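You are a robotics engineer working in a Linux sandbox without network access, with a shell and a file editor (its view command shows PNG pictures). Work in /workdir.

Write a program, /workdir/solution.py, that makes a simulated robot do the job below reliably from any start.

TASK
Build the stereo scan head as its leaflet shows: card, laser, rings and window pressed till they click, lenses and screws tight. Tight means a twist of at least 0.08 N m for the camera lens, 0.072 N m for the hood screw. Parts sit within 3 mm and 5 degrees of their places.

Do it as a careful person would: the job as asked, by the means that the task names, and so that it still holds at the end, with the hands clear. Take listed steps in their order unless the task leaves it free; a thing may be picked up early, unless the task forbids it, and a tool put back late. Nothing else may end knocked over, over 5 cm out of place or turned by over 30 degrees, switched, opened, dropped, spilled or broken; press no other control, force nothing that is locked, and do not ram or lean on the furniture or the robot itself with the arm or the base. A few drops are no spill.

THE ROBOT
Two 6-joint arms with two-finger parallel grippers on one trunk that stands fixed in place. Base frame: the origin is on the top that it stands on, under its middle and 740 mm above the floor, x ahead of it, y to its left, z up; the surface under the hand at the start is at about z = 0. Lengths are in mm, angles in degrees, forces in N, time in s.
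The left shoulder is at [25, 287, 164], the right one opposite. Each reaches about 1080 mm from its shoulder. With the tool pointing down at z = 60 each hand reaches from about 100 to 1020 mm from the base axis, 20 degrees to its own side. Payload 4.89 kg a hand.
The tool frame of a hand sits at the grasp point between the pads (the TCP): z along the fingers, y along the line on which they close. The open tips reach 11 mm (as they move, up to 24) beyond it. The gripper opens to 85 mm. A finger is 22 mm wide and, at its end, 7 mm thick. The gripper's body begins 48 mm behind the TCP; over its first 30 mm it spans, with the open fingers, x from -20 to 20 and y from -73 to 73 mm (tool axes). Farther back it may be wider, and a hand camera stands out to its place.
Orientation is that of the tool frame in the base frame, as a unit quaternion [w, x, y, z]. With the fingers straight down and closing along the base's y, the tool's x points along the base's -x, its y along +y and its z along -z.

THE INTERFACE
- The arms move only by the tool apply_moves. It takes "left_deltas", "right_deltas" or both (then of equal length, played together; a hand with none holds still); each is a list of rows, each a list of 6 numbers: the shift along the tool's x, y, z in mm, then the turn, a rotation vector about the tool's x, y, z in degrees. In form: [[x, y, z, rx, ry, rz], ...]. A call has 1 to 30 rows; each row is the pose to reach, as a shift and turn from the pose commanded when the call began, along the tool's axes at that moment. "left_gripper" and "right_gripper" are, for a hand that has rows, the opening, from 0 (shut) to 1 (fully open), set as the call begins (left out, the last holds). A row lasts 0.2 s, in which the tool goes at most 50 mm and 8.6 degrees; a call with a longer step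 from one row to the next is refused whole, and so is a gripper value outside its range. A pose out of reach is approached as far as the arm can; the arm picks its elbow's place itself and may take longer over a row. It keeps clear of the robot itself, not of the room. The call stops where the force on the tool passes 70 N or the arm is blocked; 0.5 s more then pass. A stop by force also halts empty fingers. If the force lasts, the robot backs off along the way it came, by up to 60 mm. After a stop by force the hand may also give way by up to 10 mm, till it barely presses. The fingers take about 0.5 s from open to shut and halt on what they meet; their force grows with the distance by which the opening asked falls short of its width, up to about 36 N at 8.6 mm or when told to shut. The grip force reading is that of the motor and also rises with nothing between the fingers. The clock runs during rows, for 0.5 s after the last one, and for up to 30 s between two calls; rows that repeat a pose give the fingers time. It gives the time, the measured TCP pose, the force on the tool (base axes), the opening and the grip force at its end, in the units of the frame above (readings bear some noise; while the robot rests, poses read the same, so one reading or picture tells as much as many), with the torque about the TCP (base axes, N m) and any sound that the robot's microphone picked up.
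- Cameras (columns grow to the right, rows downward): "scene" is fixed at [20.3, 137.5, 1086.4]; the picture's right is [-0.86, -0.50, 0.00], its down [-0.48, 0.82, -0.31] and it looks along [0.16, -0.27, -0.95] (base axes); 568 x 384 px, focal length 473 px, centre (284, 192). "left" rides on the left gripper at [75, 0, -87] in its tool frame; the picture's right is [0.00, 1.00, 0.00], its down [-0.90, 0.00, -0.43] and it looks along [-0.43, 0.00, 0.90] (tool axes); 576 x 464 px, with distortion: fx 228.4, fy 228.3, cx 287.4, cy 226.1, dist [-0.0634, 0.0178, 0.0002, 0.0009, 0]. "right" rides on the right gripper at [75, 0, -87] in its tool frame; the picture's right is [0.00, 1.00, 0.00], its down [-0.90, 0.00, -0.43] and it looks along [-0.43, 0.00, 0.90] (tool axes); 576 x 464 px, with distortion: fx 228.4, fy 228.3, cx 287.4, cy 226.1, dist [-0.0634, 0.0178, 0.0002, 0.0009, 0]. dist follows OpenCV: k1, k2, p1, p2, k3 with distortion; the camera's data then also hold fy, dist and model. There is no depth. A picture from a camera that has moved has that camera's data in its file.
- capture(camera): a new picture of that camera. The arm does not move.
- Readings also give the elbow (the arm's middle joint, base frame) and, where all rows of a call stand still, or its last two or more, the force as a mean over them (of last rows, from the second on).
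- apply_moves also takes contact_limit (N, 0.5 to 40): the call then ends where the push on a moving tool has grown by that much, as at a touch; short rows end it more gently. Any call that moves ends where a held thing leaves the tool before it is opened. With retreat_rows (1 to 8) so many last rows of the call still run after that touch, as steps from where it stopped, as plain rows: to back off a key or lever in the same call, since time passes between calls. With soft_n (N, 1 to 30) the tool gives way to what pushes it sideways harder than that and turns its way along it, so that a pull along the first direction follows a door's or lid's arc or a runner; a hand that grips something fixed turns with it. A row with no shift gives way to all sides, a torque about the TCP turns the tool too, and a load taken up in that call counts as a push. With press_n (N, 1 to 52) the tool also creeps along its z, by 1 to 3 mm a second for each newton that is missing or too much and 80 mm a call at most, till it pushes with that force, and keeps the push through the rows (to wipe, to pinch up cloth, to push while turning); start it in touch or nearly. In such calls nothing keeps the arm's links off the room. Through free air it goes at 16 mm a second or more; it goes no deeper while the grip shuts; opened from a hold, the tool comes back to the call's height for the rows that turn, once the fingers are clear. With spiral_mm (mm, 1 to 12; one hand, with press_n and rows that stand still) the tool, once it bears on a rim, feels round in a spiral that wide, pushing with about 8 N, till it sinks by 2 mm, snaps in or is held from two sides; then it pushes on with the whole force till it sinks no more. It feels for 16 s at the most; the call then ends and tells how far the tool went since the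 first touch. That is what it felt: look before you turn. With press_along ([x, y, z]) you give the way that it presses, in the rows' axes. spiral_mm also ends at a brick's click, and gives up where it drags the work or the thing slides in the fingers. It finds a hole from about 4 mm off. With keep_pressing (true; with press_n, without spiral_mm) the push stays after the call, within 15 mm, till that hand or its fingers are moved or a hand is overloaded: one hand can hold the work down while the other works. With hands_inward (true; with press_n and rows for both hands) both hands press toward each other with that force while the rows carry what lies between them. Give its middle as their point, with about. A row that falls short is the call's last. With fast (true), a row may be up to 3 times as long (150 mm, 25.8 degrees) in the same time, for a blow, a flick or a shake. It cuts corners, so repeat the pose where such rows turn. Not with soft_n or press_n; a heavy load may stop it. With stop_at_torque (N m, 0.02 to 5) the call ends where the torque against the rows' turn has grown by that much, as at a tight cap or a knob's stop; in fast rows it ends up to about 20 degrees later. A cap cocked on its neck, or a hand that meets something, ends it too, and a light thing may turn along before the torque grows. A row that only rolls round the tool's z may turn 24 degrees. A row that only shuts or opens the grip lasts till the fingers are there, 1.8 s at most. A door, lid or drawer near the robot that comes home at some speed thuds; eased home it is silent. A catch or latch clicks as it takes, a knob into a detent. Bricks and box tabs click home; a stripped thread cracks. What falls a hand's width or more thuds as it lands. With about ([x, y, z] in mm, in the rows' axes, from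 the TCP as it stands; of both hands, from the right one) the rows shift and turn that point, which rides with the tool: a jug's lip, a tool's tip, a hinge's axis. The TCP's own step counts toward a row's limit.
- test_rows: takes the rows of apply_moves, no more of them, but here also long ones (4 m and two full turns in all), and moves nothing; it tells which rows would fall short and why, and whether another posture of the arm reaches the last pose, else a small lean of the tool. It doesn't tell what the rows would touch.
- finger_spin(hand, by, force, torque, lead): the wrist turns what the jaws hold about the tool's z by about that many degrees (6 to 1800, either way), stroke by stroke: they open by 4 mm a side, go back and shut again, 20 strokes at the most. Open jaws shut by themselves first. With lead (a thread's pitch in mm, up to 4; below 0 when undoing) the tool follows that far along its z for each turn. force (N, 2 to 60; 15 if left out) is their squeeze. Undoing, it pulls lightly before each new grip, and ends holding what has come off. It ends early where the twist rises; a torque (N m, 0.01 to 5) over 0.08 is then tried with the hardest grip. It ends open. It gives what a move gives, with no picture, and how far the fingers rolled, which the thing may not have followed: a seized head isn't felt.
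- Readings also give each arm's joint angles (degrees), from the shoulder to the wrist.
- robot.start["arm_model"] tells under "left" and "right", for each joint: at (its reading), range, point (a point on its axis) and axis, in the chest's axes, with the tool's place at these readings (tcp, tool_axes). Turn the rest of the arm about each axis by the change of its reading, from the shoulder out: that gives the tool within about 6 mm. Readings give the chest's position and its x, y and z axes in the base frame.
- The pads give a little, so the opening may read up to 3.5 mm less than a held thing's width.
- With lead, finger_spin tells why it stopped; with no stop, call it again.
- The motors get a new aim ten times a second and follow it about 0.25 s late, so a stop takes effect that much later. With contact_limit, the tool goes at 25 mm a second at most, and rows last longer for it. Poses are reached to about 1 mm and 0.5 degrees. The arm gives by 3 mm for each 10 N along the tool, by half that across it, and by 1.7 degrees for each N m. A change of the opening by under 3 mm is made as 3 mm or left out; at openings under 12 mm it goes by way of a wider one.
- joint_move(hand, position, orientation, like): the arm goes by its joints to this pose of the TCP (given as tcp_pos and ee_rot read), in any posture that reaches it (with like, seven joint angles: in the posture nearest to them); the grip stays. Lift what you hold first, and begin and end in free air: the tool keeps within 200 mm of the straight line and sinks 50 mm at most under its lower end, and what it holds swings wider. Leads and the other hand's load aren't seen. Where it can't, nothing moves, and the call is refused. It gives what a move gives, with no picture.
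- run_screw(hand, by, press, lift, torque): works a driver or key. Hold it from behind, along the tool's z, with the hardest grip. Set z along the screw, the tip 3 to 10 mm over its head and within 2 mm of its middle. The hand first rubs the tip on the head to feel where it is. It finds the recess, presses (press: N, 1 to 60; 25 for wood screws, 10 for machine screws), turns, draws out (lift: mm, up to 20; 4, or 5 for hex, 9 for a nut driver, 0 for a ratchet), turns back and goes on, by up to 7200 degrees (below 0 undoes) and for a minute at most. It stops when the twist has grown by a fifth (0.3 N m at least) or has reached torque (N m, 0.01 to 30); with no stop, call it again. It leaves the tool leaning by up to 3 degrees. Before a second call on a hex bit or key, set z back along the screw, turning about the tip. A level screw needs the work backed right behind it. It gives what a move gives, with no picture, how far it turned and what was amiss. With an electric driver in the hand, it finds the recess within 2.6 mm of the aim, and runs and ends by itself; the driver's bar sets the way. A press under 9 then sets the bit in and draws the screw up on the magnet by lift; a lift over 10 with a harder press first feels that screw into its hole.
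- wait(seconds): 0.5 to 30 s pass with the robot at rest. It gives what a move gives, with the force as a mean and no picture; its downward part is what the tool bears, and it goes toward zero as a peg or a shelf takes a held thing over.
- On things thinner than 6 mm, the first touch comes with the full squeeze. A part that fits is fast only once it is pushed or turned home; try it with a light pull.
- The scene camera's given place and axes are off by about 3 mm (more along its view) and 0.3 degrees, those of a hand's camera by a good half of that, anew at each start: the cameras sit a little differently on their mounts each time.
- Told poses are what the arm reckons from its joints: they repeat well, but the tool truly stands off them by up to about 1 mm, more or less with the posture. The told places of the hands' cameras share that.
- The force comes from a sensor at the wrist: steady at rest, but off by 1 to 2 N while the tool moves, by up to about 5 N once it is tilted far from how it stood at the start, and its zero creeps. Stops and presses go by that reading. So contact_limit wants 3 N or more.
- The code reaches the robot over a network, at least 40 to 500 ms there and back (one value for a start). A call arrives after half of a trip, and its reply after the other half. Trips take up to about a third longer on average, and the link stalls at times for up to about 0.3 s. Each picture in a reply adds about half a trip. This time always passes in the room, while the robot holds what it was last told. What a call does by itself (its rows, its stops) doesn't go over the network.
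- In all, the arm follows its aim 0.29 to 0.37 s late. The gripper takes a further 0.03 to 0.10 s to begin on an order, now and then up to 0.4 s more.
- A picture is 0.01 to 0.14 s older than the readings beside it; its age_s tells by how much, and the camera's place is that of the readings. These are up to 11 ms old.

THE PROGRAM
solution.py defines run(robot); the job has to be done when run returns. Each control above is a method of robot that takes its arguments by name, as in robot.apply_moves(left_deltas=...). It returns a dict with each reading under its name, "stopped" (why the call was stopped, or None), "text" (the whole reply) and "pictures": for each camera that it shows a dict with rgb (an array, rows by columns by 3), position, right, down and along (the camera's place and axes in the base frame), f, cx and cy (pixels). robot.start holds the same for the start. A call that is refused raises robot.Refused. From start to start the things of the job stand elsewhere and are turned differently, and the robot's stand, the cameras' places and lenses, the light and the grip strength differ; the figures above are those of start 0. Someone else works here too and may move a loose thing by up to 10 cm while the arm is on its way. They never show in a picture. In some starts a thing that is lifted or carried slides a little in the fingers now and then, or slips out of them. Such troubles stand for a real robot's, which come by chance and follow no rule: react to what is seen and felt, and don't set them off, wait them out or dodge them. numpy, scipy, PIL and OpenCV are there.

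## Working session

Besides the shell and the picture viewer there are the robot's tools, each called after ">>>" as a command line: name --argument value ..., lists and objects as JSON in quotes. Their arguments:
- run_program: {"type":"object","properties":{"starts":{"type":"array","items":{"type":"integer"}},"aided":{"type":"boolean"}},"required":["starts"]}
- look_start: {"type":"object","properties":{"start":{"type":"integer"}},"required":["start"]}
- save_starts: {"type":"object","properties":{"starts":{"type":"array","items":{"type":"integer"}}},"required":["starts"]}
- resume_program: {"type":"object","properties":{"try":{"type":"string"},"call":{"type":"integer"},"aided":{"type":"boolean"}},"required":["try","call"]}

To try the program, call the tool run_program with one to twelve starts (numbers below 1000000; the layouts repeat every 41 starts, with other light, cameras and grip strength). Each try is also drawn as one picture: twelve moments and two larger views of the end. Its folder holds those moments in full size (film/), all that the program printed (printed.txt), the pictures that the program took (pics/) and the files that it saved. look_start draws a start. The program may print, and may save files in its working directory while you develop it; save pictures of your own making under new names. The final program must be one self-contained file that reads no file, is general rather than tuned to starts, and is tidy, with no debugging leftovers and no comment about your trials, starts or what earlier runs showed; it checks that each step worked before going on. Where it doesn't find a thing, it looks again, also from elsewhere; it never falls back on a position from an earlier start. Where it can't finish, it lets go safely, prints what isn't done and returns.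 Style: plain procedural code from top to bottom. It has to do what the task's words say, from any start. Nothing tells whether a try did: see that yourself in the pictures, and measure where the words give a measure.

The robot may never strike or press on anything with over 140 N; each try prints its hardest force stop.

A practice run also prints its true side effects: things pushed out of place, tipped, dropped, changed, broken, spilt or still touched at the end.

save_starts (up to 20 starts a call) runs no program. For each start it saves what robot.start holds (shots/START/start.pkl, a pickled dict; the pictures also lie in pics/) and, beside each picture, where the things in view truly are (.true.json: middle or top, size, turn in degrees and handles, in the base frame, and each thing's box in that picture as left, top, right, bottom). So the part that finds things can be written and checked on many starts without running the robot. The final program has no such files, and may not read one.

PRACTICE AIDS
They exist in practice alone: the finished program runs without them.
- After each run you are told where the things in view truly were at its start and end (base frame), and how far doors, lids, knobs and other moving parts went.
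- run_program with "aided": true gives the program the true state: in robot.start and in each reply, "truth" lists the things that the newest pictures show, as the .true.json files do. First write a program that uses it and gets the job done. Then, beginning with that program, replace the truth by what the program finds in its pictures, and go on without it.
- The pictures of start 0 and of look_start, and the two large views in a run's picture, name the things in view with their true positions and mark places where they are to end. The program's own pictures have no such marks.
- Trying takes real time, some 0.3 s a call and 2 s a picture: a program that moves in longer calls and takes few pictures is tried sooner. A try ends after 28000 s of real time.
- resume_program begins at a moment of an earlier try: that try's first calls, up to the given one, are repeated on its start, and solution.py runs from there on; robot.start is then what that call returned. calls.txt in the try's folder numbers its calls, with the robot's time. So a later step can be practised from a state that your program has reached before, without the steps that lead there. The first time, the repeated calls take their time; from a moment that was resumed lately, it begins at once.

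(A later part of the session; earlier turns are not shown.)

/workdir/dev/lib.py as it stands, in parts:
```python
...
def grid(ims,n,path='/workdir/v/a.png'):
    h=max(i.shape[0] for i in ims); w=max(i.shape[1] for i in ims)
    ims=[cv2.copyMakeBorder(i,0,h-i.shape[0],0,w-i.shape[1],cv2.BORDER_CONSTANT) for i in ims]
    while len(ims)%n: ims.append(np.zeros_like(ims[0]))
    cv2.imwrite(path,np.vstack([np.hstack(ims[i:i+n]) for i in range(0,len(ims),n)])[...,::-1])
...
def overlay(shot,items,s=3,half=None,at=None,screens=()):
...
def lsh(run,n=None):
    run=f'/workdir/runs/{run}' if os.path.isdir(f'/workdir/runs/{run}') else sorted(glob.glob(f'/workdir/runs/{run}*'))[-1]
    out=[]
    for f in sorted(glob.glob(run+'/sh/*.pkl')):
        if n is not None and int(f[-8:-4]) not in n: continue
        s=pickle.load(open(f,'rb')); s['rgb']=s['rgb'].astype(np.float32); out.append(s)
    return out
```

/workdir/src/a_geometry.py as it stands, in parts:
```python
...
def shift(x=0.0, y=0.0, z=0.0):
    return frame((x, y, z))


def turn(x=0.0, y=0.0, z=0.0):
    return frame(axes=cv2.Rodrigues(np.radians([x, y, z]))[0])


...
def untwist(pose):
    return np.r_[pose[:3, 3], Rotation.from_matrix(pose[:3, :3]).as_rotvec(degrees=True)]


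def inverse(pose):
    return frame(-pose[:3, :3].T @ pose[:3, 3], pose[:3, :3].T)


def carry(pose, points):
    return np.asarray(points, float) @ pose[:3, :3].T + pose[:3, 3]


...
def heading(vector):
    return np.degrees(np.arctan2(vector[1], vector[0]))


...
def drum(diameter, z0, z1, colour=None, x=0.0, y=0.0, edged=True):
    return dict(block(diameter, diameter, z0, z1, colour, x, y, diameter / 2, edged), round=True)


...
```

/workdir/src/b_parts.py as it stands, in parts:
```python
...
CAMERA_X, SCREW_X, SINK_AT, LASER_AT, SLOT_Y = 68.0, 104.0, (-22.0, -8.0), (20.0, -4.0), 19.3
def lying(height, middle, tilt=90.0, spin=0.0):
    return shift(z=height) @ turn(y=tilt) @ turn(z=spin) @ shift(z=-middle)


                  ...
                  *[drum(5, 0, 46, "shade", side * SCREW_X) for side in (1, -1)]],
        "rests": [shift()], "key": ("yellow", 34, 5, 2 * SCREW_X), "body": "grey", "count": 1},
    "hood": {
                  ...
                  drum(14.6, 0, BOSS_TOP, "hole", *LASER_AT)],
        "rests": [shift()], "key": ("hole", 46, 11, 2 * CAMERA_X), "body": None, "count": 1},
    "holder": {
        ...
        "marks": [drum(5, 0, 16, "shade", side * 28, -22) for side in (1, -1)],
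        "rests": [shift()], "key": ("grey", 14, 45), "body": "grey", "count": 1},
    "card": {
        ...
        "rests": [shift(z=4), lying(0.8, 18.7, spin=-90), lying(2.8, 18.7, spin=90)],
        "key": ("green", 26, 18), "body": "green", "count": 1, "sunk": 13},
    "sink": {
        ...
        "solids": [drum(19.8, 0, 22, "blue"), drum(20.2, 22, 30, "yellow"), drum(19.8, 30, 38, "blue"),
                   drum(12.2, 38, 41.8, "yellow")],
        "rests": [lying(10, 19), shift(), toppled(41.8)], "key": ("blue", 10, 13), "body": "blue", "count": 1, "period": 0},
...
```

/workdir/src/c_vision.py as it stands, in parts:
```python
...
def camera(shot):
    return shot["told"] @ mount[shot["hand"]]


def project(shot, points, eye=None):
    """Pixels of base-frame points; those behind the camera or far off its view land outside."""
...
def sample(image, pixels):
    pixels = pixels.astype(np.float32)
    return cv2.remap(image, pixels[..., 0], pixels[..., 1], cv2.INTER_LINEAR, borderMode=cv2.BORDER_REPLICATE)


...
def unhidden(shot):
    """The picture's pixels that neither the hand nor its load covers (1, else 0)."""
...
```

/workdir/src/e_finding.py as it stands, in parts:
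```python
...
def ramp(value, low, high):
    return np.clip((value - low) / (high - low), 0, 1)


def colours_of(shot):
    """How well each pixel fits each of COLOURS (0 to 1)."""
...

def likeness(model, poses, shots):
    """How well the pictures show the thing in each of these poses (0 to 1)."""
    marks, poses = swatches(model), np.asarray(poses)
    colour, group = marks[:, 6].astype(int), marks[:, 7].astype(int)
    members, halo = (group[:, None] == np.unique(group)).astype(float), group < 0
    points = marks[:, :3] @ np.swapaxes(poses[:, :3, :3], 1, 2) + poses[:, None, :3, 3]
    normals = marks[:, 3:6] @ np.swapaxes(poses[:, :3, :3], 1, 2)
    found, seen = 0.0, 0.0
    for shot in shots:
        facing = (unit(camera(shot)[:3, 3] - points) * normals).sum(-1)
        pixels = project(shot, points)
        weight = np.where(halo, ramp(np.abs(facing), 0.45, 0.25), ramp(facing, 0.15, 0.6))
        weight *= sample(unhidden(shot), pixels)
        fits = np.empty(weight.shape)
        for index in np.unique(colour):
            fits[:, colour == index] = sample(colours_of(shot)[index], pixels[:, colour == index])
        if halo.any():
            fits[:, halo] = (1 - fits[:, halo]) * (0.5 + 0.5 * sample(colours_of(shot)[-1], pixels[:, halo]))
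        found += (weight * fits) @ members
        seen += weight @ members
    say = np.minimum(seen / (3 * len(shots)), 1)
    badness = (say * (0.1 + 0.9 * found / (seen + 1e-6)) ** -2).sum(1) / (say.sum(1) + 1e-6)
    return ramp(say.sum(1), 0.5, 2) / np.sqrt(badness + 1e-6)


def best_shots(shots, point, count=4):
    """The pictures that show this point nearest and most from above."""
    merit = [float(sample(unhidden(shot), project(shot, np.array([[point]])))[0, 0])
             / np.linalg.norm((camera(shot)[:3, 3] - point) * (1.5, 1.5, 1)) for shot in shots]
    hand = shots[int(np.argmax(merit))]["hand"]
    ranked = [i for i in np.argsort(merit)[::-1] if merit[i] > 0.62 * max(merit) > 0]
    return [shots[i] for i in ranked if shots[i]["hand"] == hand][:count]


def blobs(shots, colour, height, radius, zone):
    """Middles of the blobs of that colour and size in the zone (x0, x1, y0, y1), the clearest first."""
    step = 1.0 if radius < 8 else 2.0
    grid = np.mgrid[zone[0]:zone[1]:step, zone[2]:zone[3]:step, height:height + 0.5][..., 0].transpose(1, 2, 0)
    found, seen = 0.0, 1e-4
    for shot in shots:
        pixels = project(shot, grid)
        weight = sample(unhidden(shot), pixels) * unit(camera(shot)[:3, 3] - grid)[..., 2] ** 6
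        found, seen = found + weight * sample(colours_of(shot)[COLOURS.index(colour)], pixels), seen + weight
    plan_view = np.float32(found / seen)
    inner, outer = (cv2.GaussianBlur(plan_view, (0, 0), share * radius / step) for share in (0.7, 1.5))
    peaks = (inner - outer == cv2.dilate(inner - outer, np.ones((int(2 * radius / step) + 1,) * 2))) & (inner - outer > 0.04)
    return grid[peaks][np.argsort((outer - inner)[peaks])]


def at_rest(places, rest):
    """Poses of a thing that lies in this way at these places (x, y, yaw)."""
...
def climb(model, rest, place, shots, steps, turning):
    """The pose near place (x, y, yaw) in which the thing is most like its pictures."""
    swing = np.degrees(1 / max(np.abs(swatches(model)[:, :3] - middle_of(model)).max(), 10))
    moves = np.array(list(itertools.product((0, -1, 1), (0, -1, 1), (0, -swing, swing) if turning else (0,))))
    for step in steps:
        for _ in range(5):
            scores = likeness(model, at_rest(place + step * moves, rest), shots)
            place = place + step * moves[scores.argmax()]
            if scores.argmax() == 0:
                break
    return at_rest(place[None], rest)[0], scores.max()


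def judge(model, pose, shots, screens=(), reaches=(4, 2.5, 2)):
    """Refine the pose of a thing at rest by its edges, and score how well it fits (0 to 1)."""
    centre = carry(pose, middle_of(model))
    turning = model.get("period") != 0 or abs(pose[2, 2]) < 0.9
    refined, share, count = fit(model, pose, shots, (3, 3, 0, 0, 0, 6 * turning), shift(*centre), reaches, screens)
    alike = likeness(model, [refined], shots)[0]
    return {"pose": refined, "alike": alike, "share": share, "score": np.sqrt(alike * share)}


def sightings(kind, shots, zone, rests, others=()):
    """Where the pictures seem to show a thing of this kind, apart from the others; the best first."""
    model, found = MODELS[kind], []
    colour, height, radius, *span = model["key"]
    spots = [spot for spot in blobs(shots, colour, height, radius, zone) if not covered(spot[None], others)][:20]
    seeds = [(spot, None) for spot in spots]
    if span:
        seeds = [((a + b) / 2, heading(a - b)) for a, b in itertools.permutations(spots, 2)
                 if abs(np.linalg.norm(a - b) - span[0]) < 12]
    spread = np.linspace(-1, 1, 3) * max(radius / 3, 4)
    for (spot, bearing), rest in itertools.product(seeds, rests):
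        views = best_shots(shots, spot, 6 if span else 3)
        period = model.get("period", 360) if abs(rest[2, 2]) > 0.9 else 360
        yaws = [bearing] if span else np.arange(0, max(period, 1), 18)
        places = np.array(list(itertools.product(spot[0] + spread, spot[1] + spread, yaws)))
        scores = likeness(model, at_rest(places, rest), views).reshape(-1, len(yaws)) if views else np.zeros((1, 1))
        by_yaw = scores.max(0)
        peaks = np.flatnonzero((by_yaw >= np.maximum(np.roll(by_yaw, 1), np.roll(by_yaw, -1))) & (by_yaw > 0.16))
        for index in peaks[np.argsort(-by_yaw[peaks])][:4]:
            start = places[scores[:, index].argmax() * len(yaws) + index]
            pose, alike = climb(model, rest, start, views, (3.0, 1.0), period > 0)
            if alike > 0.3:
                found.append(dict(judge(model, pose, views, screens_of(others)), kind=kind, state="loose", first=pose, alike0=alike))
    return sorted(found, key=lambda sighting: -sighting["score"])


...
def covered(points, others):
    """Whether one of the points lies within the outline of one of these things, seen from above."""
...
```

```bash
cd /workdir; for d in runs/021_*; do echo $d; grep -E "^  >" $d/log.txt | sed 's/np.float64//g' | cut -c1-200; grep -c STOP $d/log.txt; tail -3 $d/printed.txt; done
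```

```text
runs/021_start10
  > chassis [((0.79), 0.8), ((0.64), 0.67), ((0.55), 0.12), ((0.55), 0.12)]
  > ring [((0.9), 0.68), ((0.88), 0.67), ((0.54), 0.25), ((0.56), 0.22)]
  > time 5.99
  > calibrated left chassis 0.94 [ 0.96  0.1   0.63  0.05  0.1  -0.09]
  > calibrated right chassis 0.95 [ 0.   -0.19 -2.29 -0.11  0.01  0.04]
0
runs/021_start13
  > chassis [((0.75), 0.83), ((0.67), 0.65), ((0.41), 0.06), ((0.42), 0.06)]
  > ring [((0.9), 0.72), ((0.86), 0.73), ((0.71), 0.35), ((0.65), 0.3)]
  > time 3.99
  > calibrated left ring 0.71 [ 0.35  0.54 -0.92 -0.09 -0.05  0.05]
  > calibrated right ring 0.69 [ 2.13  1.05  3.24  0.17 -0.01  0.03]
0
runs/021_start14
  > chassis [((0.68), 0.94), ((0.41), 0.74), ((0.35), 0.08), ((0.51), 0.06)]
  > ring [((0.93), 0.69), ((0.84), 0.71), ((0.48), 0.29), ((0.68), 0.17)]
  > time 4.11
  > calibrated left ring 0.73 [-1.18  0.15  1.57 -0.14  0.28 -0.02]
  > calibrated right chassis 0.99 [-0.53  0.11 -3.12  0.06  0.43  0.23]
0
runs/021_start16
  > chassis [((0.61), 0.99), ((0.32), 0.77), ((0.39), 0.06), ((0.31), 0.07)]
  > ring [((0.9), 0.65), ((0.83), 0.66), ((0.52), 0.24), ((0.57), 0.17)]
  > time 4.55
  > calibrated left ring 0.7 [ 1.1   0.45  0.9  -0.12 -0.11 -0.12]
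  > calibrated right chassis 0.98 [ 1.92  2.41  0.85  0.2   0.05 -0.14]
0
runs/021_start19
  > chassis [((0.79), 0.78), ((0.71), 0.64), ((0.4), 0.08), ((0.45), 0.06)]
  > ring [((0.9), 0.57), ((0.85), 0.5), ((0.58), 0.23), ((0.51), 0.22)]
  > time 4.06
  > calibrated left chassis 0.96 [ 0.11  0.31 -3.54 -0.1   0.09 -0.22]
  > calibrated right chassis 0.97 [-1.3   0.27 -3.32  0.07  0.18  0.19]
0
runs/021_start2
  > chassis [((0.64), 0.98), ((0.78), 0.74), ((0.47), 0.16), ((0.49), 0.13)]
  > ring [((0.93), 0.73), ((0.86), 0.79), ((0.66), 0.25), ((0.59), 0.21)]
  > time 5.43
  > calibrated left chassis 0.94 [ 0.37 -0.19 -0.03 -0.29  0.02 -0.17]
  > calibrated right chassis 0.93 [ 0.52  2.03  0.56  0.16 -0.05  0.05]
0
runs/021_start5
  > chassis [((0.69), 0.92), ((0.82), 0.69), ((0.41), 0.07), ((0.3), 0.09)]
  > ring [((0.87), 0.71), ((0.83), 0.73), ((0.44), 0.22), ((0.4), 0.22)]
  > time 4.66
  > calibrated left chassis 0.96 [-0.1   0.56 -1.64 -0.19 -0.11  0.05]
  > calibrated right chassis 0.97 [ 0.56 -0.44 -0.59  0.   -0.06  0.24]
0
runs/021_start7
  > chassis [((0.8), 0.98), ((0.45), 0.75), ((0.35), 0.06), ((0.35), 0.06)]
  > ring [((0.9), 0.72), ((0.9), 0.7), ((0.59), 0.22), ((0.63), 0.12)]
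  > time 4.06
  > calibrated left chassis 0.99 [ 0.42 -1.76 -1.35  0.03  0.12  0.22]
  > calibrated right chassis 0.99 [ 1.73  0.36  0.25  0.09 -0.17  0.1 ]
0
```

```bash
cd /workdir; cat > dev/p3.py <<'E'
exec(open('/workdir/dev/lib.py').read())
NAMES={'scan head chassis':'chassis','copper heat sink':'sink','camera module':'module','scan head hood':'hood','circuit card':'card','laser module':'laser','camera lens':'lens','lamp ring':'ring','laser window':'window','cross screwdriver':'driver','hood screw':'screw','card and screw holder':'holder'}
def truths(S):
    seen={}
    for s in S:
        for t in s['truth'] or []:
            if t['name'] in NAMES: seen[(NAMES[t['name']],round(t['centre'][0]/6),round(t['centre'][1]/6))]=dict(t,kind=NAMES[t['name']])
    return list(seen.values())
def mid(kind,pose):
    sol=MODELS[kind]['solids']; return carry(pose,(0,0,max(s['middle'][2]+s['half'][2] for s in sol)/2))
def data(r):
    S=lsh(r); mount.update(S[-1]['mount']); tr=truths(S)
    return [s for s in S if s['by']=='survey' and s['tool'][2,2]<-0.95],tr,S
def tag(f,tr):
    c=mid(f['kind'],f['pose']); m=min([t for t in tr if t['kind']==f['kind']],key=lambda t:np.linalg.norm(c[:2]-t['centre'][:2]),default=None)
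    d=999 if m is None else np.linalg.norm(c[:2]-m['centre'][:2])
    if d>15: return f"@{c[0]:.0f},{c[1]:.0f}"
    y=heading(f['pose'][:3,0] if abs(f['pose'][2,2])>0.9 else f['pose'][:3,2])
    return f"*{d:.0f}|{(y-m['yaw']+180)%360-180:.0f}"
if __name__=='__main__':
  for r in sys.argv[1].split(','):
    S,tr,_=data('021_start'+r); print('==',r); others=[]
    for kind in (sys.argv[2].split(',') if len(sys.argv)>2 else 'chassis hood holder driver card module laser window ring lens sink screw'.split()):
        t0=time.time(); F=sightings(kind,S,BENCH,MODELS[kind]['rests'][:1],[o for o in others if not(kind=='card' and o['kind']=='holder')]); out=[]
        for f in F[:MODELS[kind]['count']+3]: out.append(f"{f['alike']:.2f}/{f['share']:.2f}"+tag(f,tr))
        n=0
        for f in F:
            if tag(f,tr)[0]=='*' and n<MODELS[kind]['count'] and not covered(mid(kind,f['pose'])[None],[o for o in others if o['kind']==kind]): others.append(f); n+=1
        print(f"{kind:8s}{time.time()-t0:4.1f}s",*out)
E
(python dev/p3.py 2,5 > /tmp/o1 &  python dev/p3.py 13,14 > /tmp/o2; wait); cat /tmp/o1 /tmp/o2
```

```text
== 2
chassis  4.1s 0.67/0.99*0|-0 0.82/0.77*0|180 0.52/0.16@271,128 0.50/0.13@194,97
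hood     1.1s 0.99/0.95*0|0 0.46/0.32*3|-177 0.78/0.09@286,281 0.79/0.06@273,282
holder   3.0s 0.87/0.34@231,248 0.62/0.31@637,305 0.56/0.30@648,-304 0.82/0.17@229,254
driver   0.4s 0.80/0.44*2|180 0.82/0.35@449,25
card     0.9s 0.52/0.20@360,-283 0.58/0.15@385,-328 0.59/0.15@352,-269 0.60/0.06@207,217
module   0.4s 0.84/0.84*0|89 0.79/0.81*1|89 0.72/0.11@193,82
laser    1.2s 0.47/0.13*11|-53 0.41/0.11*8|69 0.43/0.00@-9,11
window   0.5s 0.81/0.84*1|77 0.62/0.20@596,-90 0.59/0.15@565,-139 0.49/0.13@552,-287
ring     0.8s 0.92/0.75*0|58 0.85/0.77*0|-74 0.53/0.18@559,-52 0.73/0.12@450,231 0.47/0.18@556,-309
lens     3.2s 0.81/0.82*2|-179 0.67/0.97*1|-180 0.69/0.47@536,-208 0.61/0.34@542,-199 0.63/0.32@537,-311
sink     0.8s 0.82/0.79*1|-0 0.78/0.27*1|88 0.47/0.16@533,364 0.48/0.13@538,354
screw    4.1s 0.89/0.69*1|114 0.86/0.68*2|-112 0.87/0.46*2|63 0.90/0.43*2|-68 0.69/0.42@231,-463
== 5
chassis  3.9s 0.72/0.99*1|-0 0.79/0.79*1|180 0.44/0.12@191,135 0.40/0.12@195,138
hood     0.8s 1.00/0.99*1|-0 0.77/0.11*4|-175 0.71/0.08@285,305 0.52/0.09@531,254
holder   1.7s 0.89/0.41*1|180 0.86/0.23@230,301 0.81/0.22@230,302 0.59/0.19@531,158
driver   0.4s 0.83/0.59*10|179 0.84/0.37@424,35
card     0.9s 0.59/0.38@387,-255 0.64/0.33@383,-306 0.63/0.33@384,-305 0.65/0.28@389,-239
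module   0.3s 0.84/0.79*1|90 0.80/0.83*2|-179
laser    1.2s 0.40/0.14*11|54 0.47/0.10*9|-56
window   0.5s 0.89/0.84*1|64 0.61/0.15@575,212 0.60/0.15@544,74 0.62/0.12@532,197
ring     0.8s 0.86/0.77*2|-87 0.87/0.72*2|110 0.61/0.20@538,146 0.48/0.21@535,-26 0.51/0.18@521,-107
lens     3.1s 0.82/0.83*2|-179 0.73/0.87*2|180 0.62/0.43@528,-113 0.64/0.39@519,-52 0.67/0.37@521,-123
sink     1.0s 0.78/0.72*1|-180 0.80/0.27*1|90 0.76/0.27*1|-91 0.75/0.17@419,364
screw    4.0s 0.88/0.64*1|114 0.85/0.58*1|111 0.84/0.53*0|-55 0.84/0.51*0|-55 0.86/0.41*2|-68
== 13
chassis  3.1s 0.77/0.99*1|-0 0.70/0.79*1|180 0.52/0.06@423,201 0.56/0.05@229,210
hood     1.7s 0.99/0.91*1|0 0.46/0.30*2|-177 0.71/0.07@323,280 0.76/0.06@324,278
holder   2.0s 0.80/0.44*2|0 0.88/0.40*1|180 0.76/0.27@285,246 0.83/0.20@15,7
driver   0.4s 0.81/0.54*10|180 0.81/0.33@473,31
card     0.9s 0.56/0.43@386,-284 0.62/0.35@386,-328 0.51/0.35@386,-333 0.56/0.30@386,-281
module   0.3s 0.83/0.86*1|0 0.79/0.75*2|-1
laser    1.2s 0.79/0.82*2|-0 0.46/0.10*8|-50
window   0.5s 0.88/0.96*1|153 0.73/0.28@652,-204 0.65/0.15@606,-52 0.56/0.13@608,-240
ring     0.8s 0.91/0.77*1|-80 0.87/0.74*1|74 0.69/0.25@599,-321 0.62/0.22@611,-101 0.64/0.16@268,150
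lens     3.5s 0.68/0.82*1|-179 0.61/0.81*1|-177 0.73/0.50@574,-321 0.67/0.52@609,-129 0.76/0.39@572,-320
sink     0.7s 0.82/0.71*2|-0 0.80/0.28*1|90 0.72/0.09@474,309 0.73/0.07@471,309
screw    4.0s 0.93/0.73*2|113 0.89/0.63*2|-56 0.75/0.53@484,-161 0.75/0.49@485,-161 0.66/0.52@487,-161
== 14
chassis  3.5s 0.75/0.99*2|0 0.69/0.77*2|-180 0.59/0.10@406,234 0.66/0.09@412,232
hood     0.8s 0.99/0.96*1|0 0.37/0.44*1|-180 0.72/0.09@333,280 0.76/0.06@324,278
holder   2.1s 0.76/0.32@283,246 0.67/0.26@587,-309 0.56/0.31@609,-310 0.78/0.19@582,-284
driver   0.3s 0.79/0.53*9|-180 0.82/0.36@455,56
card     0.8s 0.59/0.34@388,-295 0.33/0.39@383,-348 0.54/0.21@387,-282 0.64/0.05@269,283
module   0.3s 0.85/0.79*1|-179 0.79/0.76*1|180
laser    1.5s 0.64/0.26@606,-256 0.63/0.23@604,-282 0.43/0.15*11|-53 0.34/0.18*11|-70
window   0.6s 0.90/0.92*1|179 0.73/0.30@643,-90 0.62/0.15@598,-290 0.63/0.14@599,-259
ring     0.7s 0.94/0.73*1|146 0.84/0.72*0|37 0.55/0.34@603,-314 0.64/0.24@590,-101 0.66/0.19@604,-203
lens     3.1s 0.72/0.81*1|179 0.66/0.80*1|179 0.74/0.60@584,-312 0.69/0.61@590,-129 0.72/0.43@593,-319
sink     0.9s 0.79/0.89*2|-180 0.79/0.40*2|-15 0.71/0.29*2|-90 0.74/0.08@470,320
screw    4.3s 0.86/0.79*1|113 0.86/0.61*1|-60 0.83/0.56*2|68 0.79/0.57*3|-102 0.77/0.54@481,-133
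```

```bash
cd /workdir; cat > dev/t.py <<'E'
exec(open('/workdir/dev/p3.py').read().split("if __name__")[0])
ims=[]
for r in ('5','14'):
    S,tr,_=data('021_start'+r)
    c=[t for t in tr if t['kind']=='card'][0]; P=shift(*c['centre'][:2],4)@turn(z=c['yaw']); H=P@shift(0,-22,-4)
    V=best_shots(S,P[:3,3],4)
    print('card',likeness(MODELS['card'],[P,P@turn(z=180)],V[:3]),fit(MODELS['card'],P,V,(3,3,0,0,0,3),screens=[(H,MODELS['holder']['solids'])])[1:],'holder',likeness(MODELS['holder'],[H],V[:3]),fit(MODELS['holder'],H,V,(3,3,0,0,0,3))[1:])
    ims+=[overlay(s,[(MODELS['card'],P),(MODELS['holder'],H)],3,half=(66,60)) for s in V[:3]]
    l=[t for t in tr if t['kind']=='laser'][0]; L=shift(*l['centre'][:2],0)@turn(z=l['yaw'])@lying(10,21)
    V=best_shots(S,L[:3,3],3); print('laser',likeness(MODELS['laser'],[L,L@turn(y=180)@shift(z=-42)],V))
    ims+=[overlay(V[0],[(MODELS['laser'],L)],6,half=(33,30))]
grid(ims,4)
E
python dev/t.py
```

```text
card [0.58 0.28] (0.6333130652796689, 328) holder [0.76] (0.4840548264917056, 848)
laser [0.52 0.19]
card [0.6  0.41] (0.7499652157825365, 328) holder [0.73] (0.6289202445144555, 796)
laser [0.57 0.19]
```

View /workdir/v/a.png

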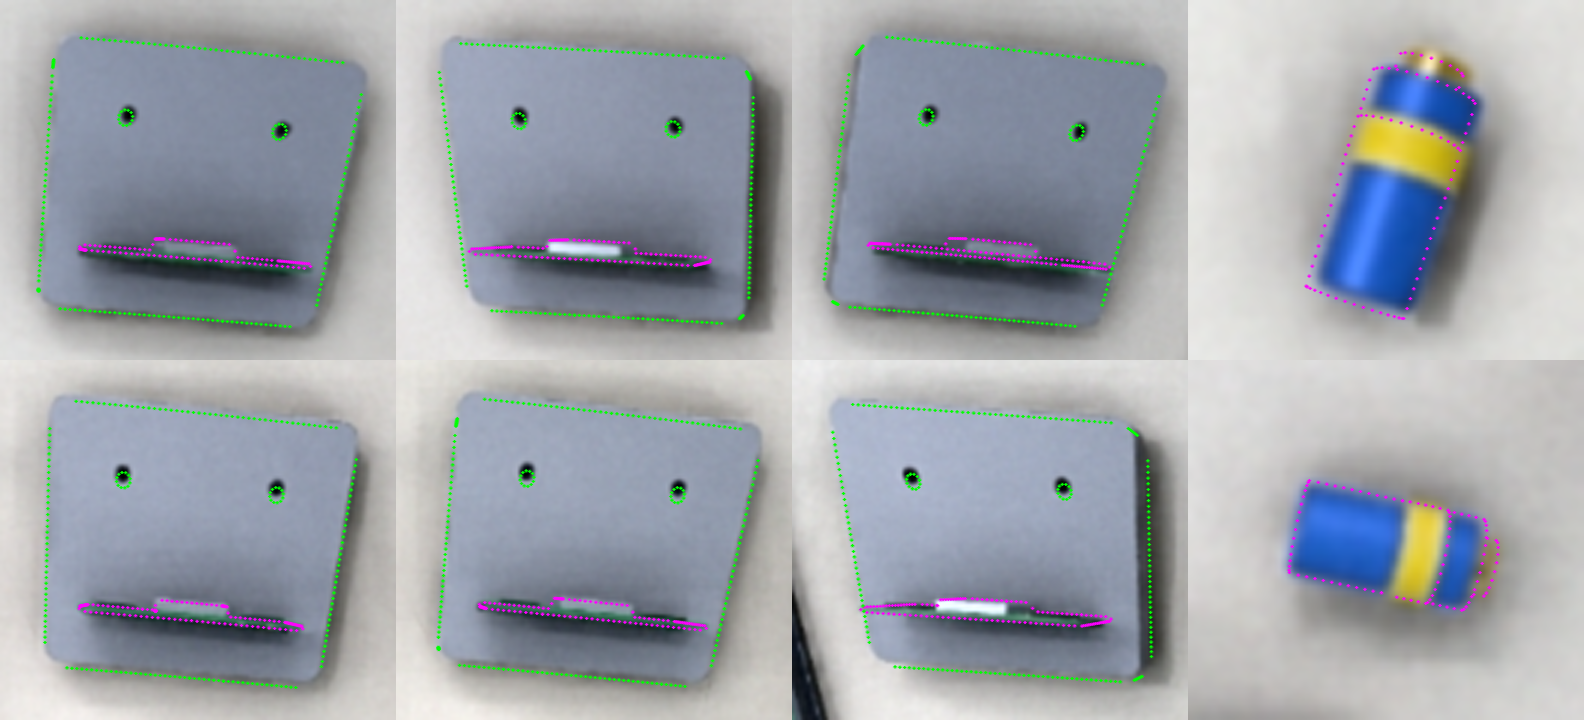

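```bash
cd /workdir; python - <<'E'
p='/workdir/src/e_finding.py'; s=open(p).read()
s=s.replace('''def likeness(model, poses, shots):
    """How well the pictures show the thing in each of these poses (0 to 1)."""''','''def likeness(model, poses, shots, strictness=2.0):
    """How well the pictures show the thing in each of these poses (0 to 1).

    The higher the strictness, the more a single patch of the wrong colour counts.
    """''')
s=s.replace('''** -2).sum(1) / (say.sum(1) + 1e-6)
    return ramp(say.sum(1), 0.5, 2) / np.sqrt(badness + 1e-6)''','''** -strictness).sum(1) / (say.sum(1) + 1e-6)
    return ramp(say.sum(1), 0.5, 2) / (badness + 1e-6) ** (1 / strictness)''')
s=s.replace("likeness(model, at_rest(place + step * moves, rest), shots)","likeness(model, at_rest(place + step * moves, rest), shots, 0.3)")
s=s.replace("likeness(model, at_rest(places, rest), views)","likeness(model, at_rest(places, rest), views, 0.3)")
s=s.replace("(by_yaw > 0.16)","(by_yaw > 0.3)").replace("if alike > 0.3:","if alike > 0.5:")
s=s.replace("reaches=(4, 2.5, 2)):","reaches=(6, 4, 2.5, 2)):")
old=s[s.index('def best_shots'):s.index('def blobs')]
new='''def best_shots(shots, point, count=4, aslant=0.0):
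    """The pictures of one hand that show this point nearest, from about that far (mm) off its plumb line."""
    merit = []
    for shot in shots:
        way = camera(shot)[:3, 3] - point
        seen = sample(unhidden(shot), project(shot, np.array([[point]])))[0, 0]
        merit.append(seen / np.hypot(1.5 * (np.hypot(*way[:2]) - aslant), way[2]))
    hand = shots[int(np.argmax(merit))]["hand"]
    ranked = [i for i in np.argsort(merit)[::-1] if merit[i] > 0.62 * max(merit) > 0]
    return [shots[i] for i in ranked if shots[i]["hand"] == hand][:count]


'''
s=s.replace(old,new)
s=s.replace("views = best_shots(shots, spot, 6 if span else 3)",'views = best_shots(shots, spot, *model.get("views", (3,)))')
open(p,'w').write(s)
p='/workdir/src/b_parts.py'; s=open(p).read()
s=s.replace('drum(12.2, 38, 41.8, "yellow")','drum(12.2, 38, 41.8, None, edged=False)')
s=s.replace('"count": 1, "sunk": 13}','"count": 1, "sunk": 13, "views": (6, 170)}')
s=s.replace('''2 * SCREW_X), "body": "grey", "count": 1}''','''2 * SCREW_X), "body": "grey", "count": 1, "views": (6,)}''')
s=s.replace('''2 * CAMERA_X), "body": None, "count": 1}''','''2 * CAMERA_X), "body": None, "count": 1, "views": (6,)}''')
s=s.replace('''"key": ("grey", 14, 45), "body": "grey", "count": 1}''','''"key": ("grey", 14, 36), "body": "grey", "count": 1}''')
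open(p,'w').write(s)
E
cat > dev/t.py <<'E'
exec(open('/workdir/dev/p3.py').read().split("if __name__")[0])
exec(open('/workdir/dev/m1.py').read().split("if __name__")[0]) if 0 else None
for r in ('2','14','7'):
    S,tr,_=data('021_start'+r)
    c=[t for t in tr if t['kind']=='card'][0]; print(c['centre'],blobs(S,'grey',14,36,BENCH)[:8,:2].tolist(),blobs(S,'green',26,18,BENCH)[:8,:2].tolist())
print([ (t['kind'],t['size']) for t in tr if t['kind'] in('holder','driver','screw','card')])
E
python dev/t.py; (python dev/p3.py 2,5,7,10 chassis,holder,card,laser > /tmp/o1 &  python dev/p3.py 13,14,16,19 chassis,holder,card,laser > /tmp/o2; wait); cat /tmp/o1 /tmp/o2 | grep -v chassis
```

```text
[370.0, -302.0, 22.0] [[344.0, -318.0], [524.0, -560.0], [266.0, -16.0], [232.0, 250.0], [276.0, -144.0], [324.0, 248.0], [658.0, 286.0], [28.0, -12.0]] [[212.0, 282.0], [212.0, 224.0], [360.0, -282.0], [382.0, -320.0], [296.0, -96.0], [294.0, -62.0]]
[386.0, -321.0, 22.0] [[358.0, -308.0], [658.0, 286.0], [588.0, -560.0], [374.0, 248.0], [484.0, -440.0], [274.0, 246.0], [360.0, -440.0], [28.0, -20.0]] [[264.0, 282.0], [262.0, 224.0], [390.0, -298.0], [384.0, -346.0], [436.0, -418.0]]
[367.0, -314.0, 22.0] [[340.0, -316.0], [236.0, -68.0], [120.0, -70.0], [234.0, 290.0], [332.0, -560.0], [322.0, 286.0], [470.0, -560.0], [26.0, -8.0]] [[212.0, 334.0], [212.0, 276.0], [364.0, -290.0], [374.0, -336.0], [158.0, -46.0]]
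[('card', [80.0, 6.0, 37.0]), ('screw', [9.0, 9.0, 26.0]), ('driver', [204.0, 34.0, 31.0]), ('holder', [110.0, 90.0, 16.0]), ('screw', [9.0, 9.0, 26.0])]
== 2
holder   3.4s 0.77/0.42@231,256 0.80/0.39@231,256 0.57/0.30@648,-304 0.55/0.28*11|-90
card     1.6s 0.59/0.09@395,-349 0.51/0.08*8|18 0.62/0.04@204,283 0.46/0.06@392,-330
laser    1.4s 0.83/0.81*2|-0 0.27/0.41*5|180 0.25/0.26@221,-247 0.26/0.23*6|171
== 5
holder   3.1s 0.88/0.41*1|180 0.80/0.36@230,307 0.81/0.35@230,307 0.64/0.28*12|-90
card     1.3s 0.49/0.20@384,-298 0.62/0.10@216,336 0.52/0.07@212,265 0.56/0.05@201,273
laser    1.1s 0.92/0.92*2|0 0.25/0.51*3|-179 0.25/0.28@317,-398 0.25/0.25@307,-398
== 7
holder   3.0s 0.79/0.38@231,306 0.62/0.37*13|-90 0.71/0.28@554,-216 0.57/0.27@319,307
card     1.3s 0.53/0.13@374,-341 0.62/0.08@216,337 0.59/0.06@197,315 0.55/0.05@199,271
laser    1.1s 0.91/0.90*1|-0 0.25/0.28@244,-214 0.43/0.16@606,58 0.25/0.25@236,-216
== 10
holder   3.1s 0.91/0.48*1|1 0.65/0.36@370,257 0.71/0.32@283,255 0.77/0.26@283,247
card     1.5s 0.56/0.16@425,-358 0.57/0.16@425,-360 0.56/0.10@416,-306 0.54/0.07@256,198
laser    1.0s 0.89/0.87*1|0 0.89/0.87*1|0 0.25/0.47*4|180 0.26/0.32@540,-337
== 13
holder   3.1s 0.71/0.46*2|-1 0.71/0.31@284,255 0.66/0.34@371,257 0.76/0.26@284,247
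card     1.5s 0.61/0.06@270,287 0.52/0.06@257,205 0.57/0.05@252,223 0.59/0.05@252,283
laser    1.3s 0.83/0.81*2|-0 0.25/0.28@114,-198 0.25/0.27*5|167 0.25/0.24@124,-206
== 14
holder   3.1s 0.66/0.25@287,246 0.76/0.20@598,-145 0.75/0.18@589,-138 0.68/0.19@356,-298
card     1.2s 0.52/0.23@385,-343 0.50/0.22@385,-343 0.52/0.08@400,-281 0.60/0.07@269,286
laser    1.4s 0.92/0.89*1|0 0.65/0.25@606,-256 0.64/0.24@605,-284 0.25/0.51*5|-180
== 16
holder   3.1s 0.80/0.38@232,307 0.81/0.37@231,307 0.67/0.23*14|-90 0.65/0.23@355,-270
card     1.4s 0.55/0.14@395,-309 0.59/0.13@400,-323 0.62/0.10@217,335 0.59/0.06@199,316
laser    0.9s 0.91/0.93*1|1 0.48/0.20@595,68 0.25/0.26@212,-331 0.25/0.25@215,-330
== 19
holder   3.0s 0.70/0.38@284,256 0.74/0.31@284,248 0.65/0.31*15|-89 0.73/0.25@597,-105
card     1.2s 0.55/0.07@468,-327 0.60/0.06@270,287 0.55/0.05@251,225 0.52/0.05@250,259
laser    1.5s 0.92/0.82*1|0 0.25/0.24@287,-350 0.25/0.24@280,-346 0.25/0.23@278,-346
```

```bash
cd /workdir; cat > dev/t.py <<'E'
exec(open('/workdir/dev/p3.py').read().split("if __name__")[0])
ims=[]
for r in ('2','14'):
    S,tr,_=data('021_start'+r)
    c=[t for t in tr if t['kind']=='card'][0]; P=shift(*c['centre'][:2],4)@turn(z=c['yaw']); H=P@shift(0,-22,-4)
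    V=best_shots(S,H[:3,3],3); j=judge(MODELS['holder'],H,V); print({k:v for k,v in j.items() if k!='pose'},untwist(inverse(H)@j['pose']))
    print([round(float(likeness(MODELS['holder'],[j['pose']@turn(z=a)],V,0.3)[0]),2) for a in range(0,360,18)])
    ims+=[overlay(s,[(MODELS['holder'],j['pose'])],3,half=(66,60)) for s in V[:1]]
    ims+=[cv2.resize(np.uint8(255*np.dstack([colours_of(V[0])[COLOURS.index(k)] for k in ('grey','green','hole')])),(396,360))]
    V=best_shots(S,P[:3,3],6,170); j=judge(MODELS['card'],P,V,[(j['pose'],MODELS['holder']['solids'])]); print({k:v for k,v in j.items() if k!='pose'},untwist(inverse(P)@j['pose']))
    ims+=[overlay(s,[(MODELS['card'],j['pose'])],4,half=(49,45)) for s in V[::3]]
grid(ims,4)
E
python dev/t.py
```

```text
{'alike': np.float64(0.8069772575225667), 'share': 0.464746507574632, 'score': np.float64(0.6124049821203019)} [ 0.57 -1.88  0.    0.    0.   -0.3 ]
[0.82, 0.66, 0.67, 0.63, 0.68, 0.55, 0.67, 0.67, 0.65, 0.65, 0.83, 0.67, 0.68, 0.64, 0.67, 0.54, 0.67, 0.68, 0.66, 0.65]
{'alike': np.float64(0.5400438207736556), 'share': 0.5210828569644885, 'score': np.float64(0.530478630120719)} [ 0.55 -0.    0.    0.    0.   -0.55]
{'alike': np.float64(0.8011339608160497), 'share': 0.6396973055510966, 'score': np.float64(0.7158793446660582)} [-0.74 -1.19 -0.    0.    0.    0.22]
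[0.82, 0.67, 0.67, 0.65, 0.7, 0.53, 0.69, 0.68, 0.66, 0.67, 0.86, 0.68, 0.67, 0.66, 0.69, 0.54, 0.68, 0.69, 0.67, 0.67]
{'alike': np.float64(0.5863952103591886), 'share': 0.6885737416252219, 'score': np.float64(0.6354339808887589)} [ 0.32  0.24  0.    0.    0.   -0.25]
```

View /workdir/v/a.png

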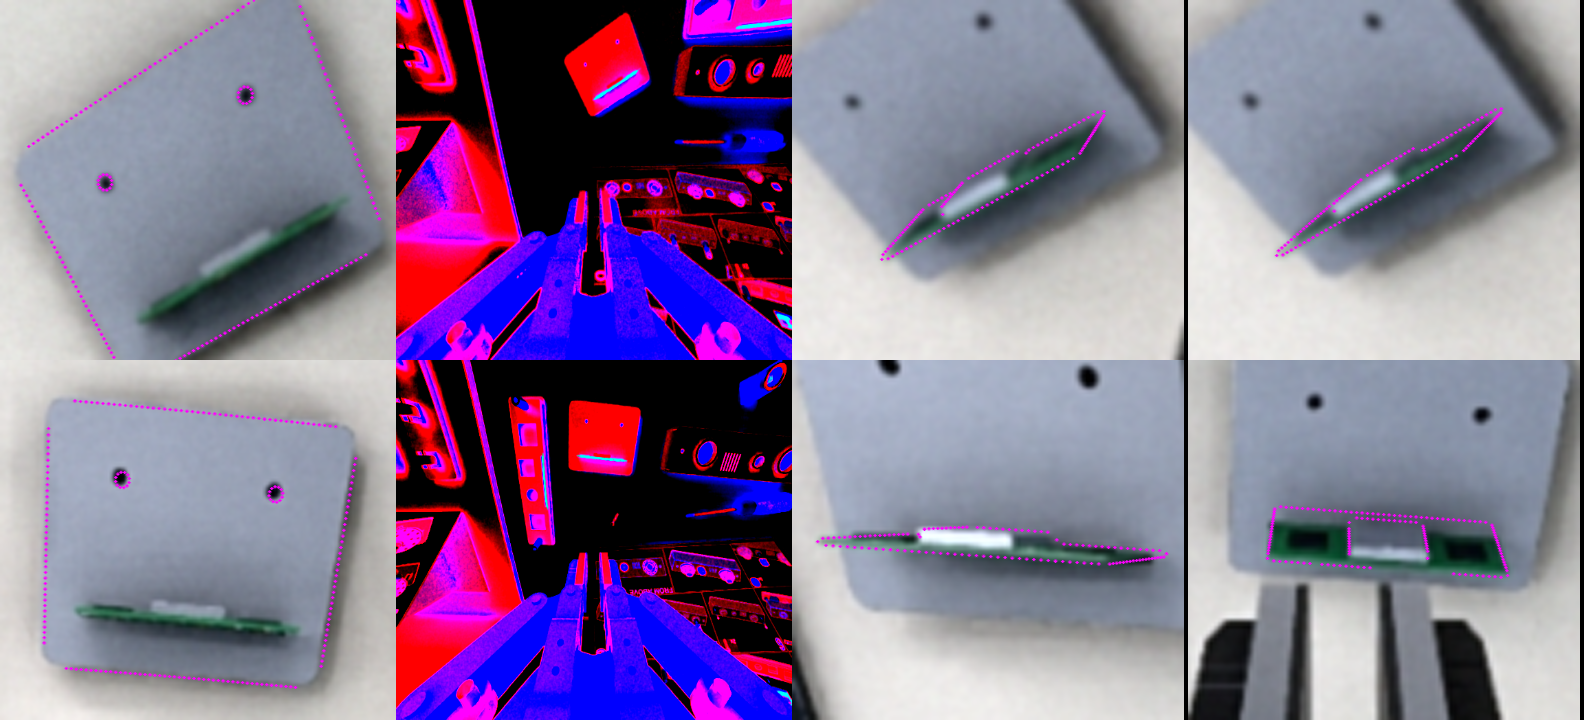

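```bash
cd /workdir; cat > dev/t.py <<'E'
exec(open('/workdir/dev/p3.py').read().split("if __name__")[0])
ims=[]
for r in ('013','014','015','010','009'):
  for s in lsh(r):
    if s['by']=='pick_side' and s['opening']>15 and s['opening']<30 and len(ims)<4:
        mount.update(s['mount']); t=min([t for t in s['truth'] if t['name']=='hood screw'],key=lambda t:np.linalg.norm(t['centre'][:2]-s['tool'][:2,3])); c=t['centre']
        F=sightings('screw',[s],(c[0]-35,c[0]+35,c[1]-35,c[1]+35),MODELS['screw']['rests'][:1])
        print(r,s['n'],c,[(round(f['alike'],2),round(f['share'],2),mid('screw',f['pose'])[:2].round(1),mid('screw',f['first'])[:2].round(1),round(heading(f['pose'][:3,2]))) for f in F[:3]])
        ims.append(overlay(s,[(MODELS['screw'],F[0]['pose'])],7,half=(28,28)))
for r in ('2','14','7','10'):
    S,tr,_=data('021_start'+r); c=[t for t in tr if t['kind']=='screw'][0]['centre']
    F=sightings('screw',S,(c[0]-35,c[0]+35,c[1]-35,c[1]+35),MODELS['screw']['rests'][:1])
    ims.append(overlay(best_shots(S,np.array(c))[0],[(MODELS['screw'],F[0]['pose'])],12,half=(16,16)))
grid(ims,4)
E
python dev/t.py | sed 's/np.float64//g'
```

```text
013 173 [511.0, -300.0, 3.0] [((0.71), 0.62, array([ 544.4, -292.6]), array([ 545., -293.]), 91), ((0.7), 0.54, array([ 544.1, -302.1]), array([ 545.2, -302. ]), -95), ((0.87), 0.34, array([ 512.6, -300.7]), array([ 512.2, -300.5]), 132)]
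013 175 [511.0, -300.0, 3.0] [((0.8), 0.54, array([ 513.3, -300.7]), array([ 513. , -301.7]), 115), ((0.88), 0.37, array([ 511.7, -295.5]), array([ 511.1, -298.2]), -65), ((0.68), 0.4, array([ 543.4, -277.4]), array([ 544.2, -277. ]), -94)]
010 173 [511.0, -300.0, 3.0] [((0.79), 0.54, array([ 543.8, -301.8]), array([ 544.3, -302. ]), -96), ((0.87), 0.44, array([ 511.8, -299.8]), array([ 511.2, -299.5]), 134), ((0.71), 0.39, array([ 543.9, -300.9]), array([ 544.9, -301. ]), 89)]
010 175 [511.0, -300.0, 3.0] [((0.75), 0.56, array([ 543.9, -296.7]), array([ 545., -298.]), 93), ((0.78), 0.52, array([ 543.8, -301.8]), array([ 544.2, -302. ]), -95), ((0.87), 0.45, array([ 512.1, -300.1]), array([ 511.2, -299.5]), 133)]
```

View /workdir/v/a.png

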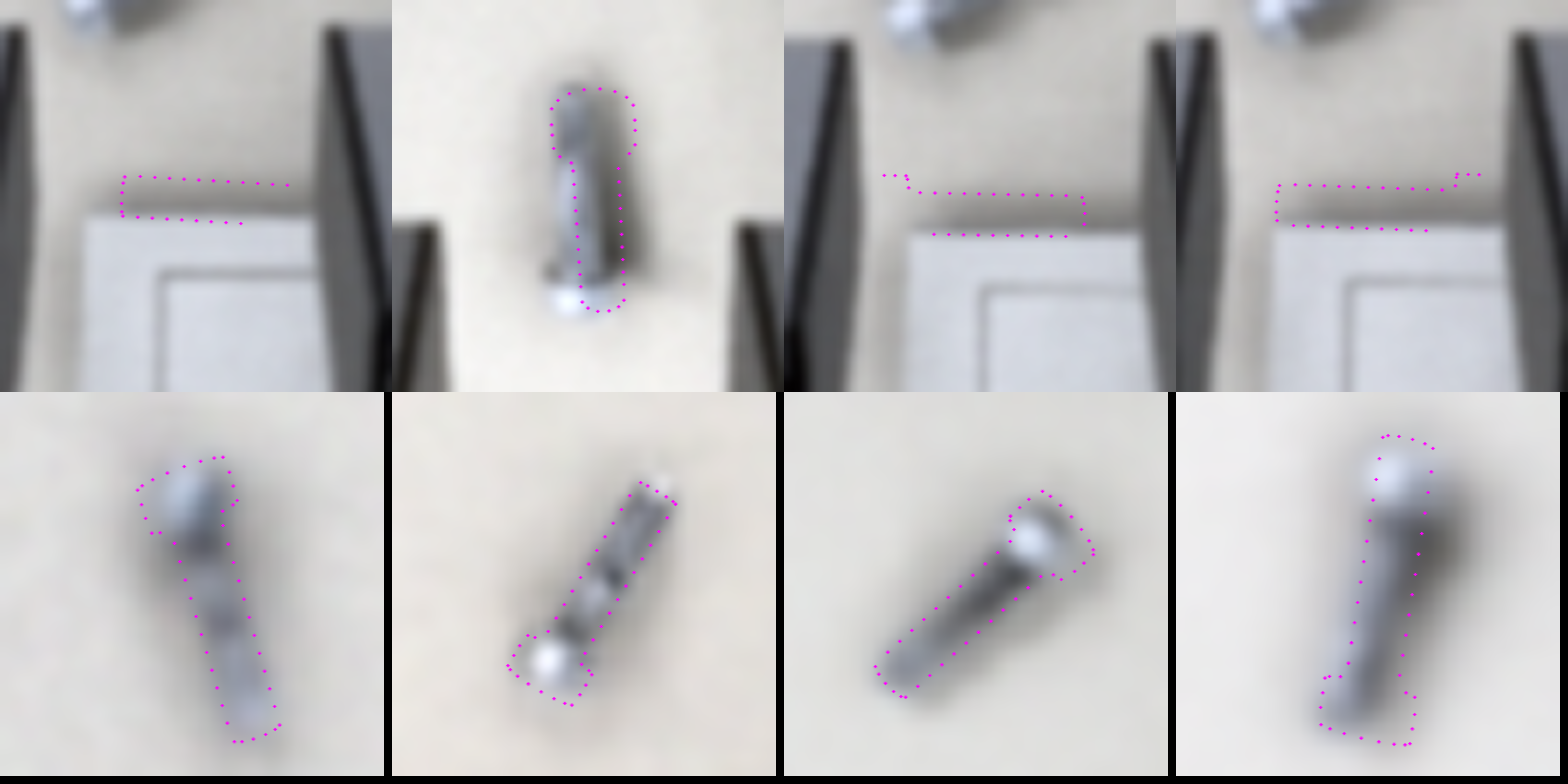

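```bash
cd /workdir; cat > dev/t.py <<'E'
exec(open('/workdir/dev/p3.py').read().split("if __name__")[0])
ims=[];ims2=[]
def show(s,c):
    p=project(s,np.array([c]))[0].astype(int); sc=np.linalg.norm(camera(s)[:3,3]-c); h=int(228*22/sc)
    sl=np.s_[p[1]-h:p[1]+h,p[0]-h:p[0]+h]
    rgb=s['rgb']; ch=(rgb[...,2]-0.5*rgb[...,0]-0.5*rgb[...,1])/(rgb.mean(2)+0.1)
    ch=ch-np.median(ch[sl])
    ims.append(cv2.resize(u8(s)[sl],(190,190),interpolation=cv2.INTER_CUBIC)); ims2.append(cv2.resize(np.uint8(np.clip(60+ch[sl]*1200,0,255)),(190,190),interpolation=cv2.INTER_CUBIC)[...,None].repeat(3,2))
for s in lsh('013',[173,175]):
    mount.update(s['mount']); show(s,np.array([511.,-300,3]))
for r in ('2','14','7','10','5','13','16'):
    S,tr,_=data('021_start'+r)
    for t in [t for t in tr if t['kind']=='screw'][:2]:
        c=np.array(t['centre']); show(best_shots(S,c)[0],c)
grid(ims[:8]+ims2[:8]+ims[8:]+ims2[8:],8)
E
python dev/t.py | sed 's/np.float64//g'
```

```text
(no output)
```

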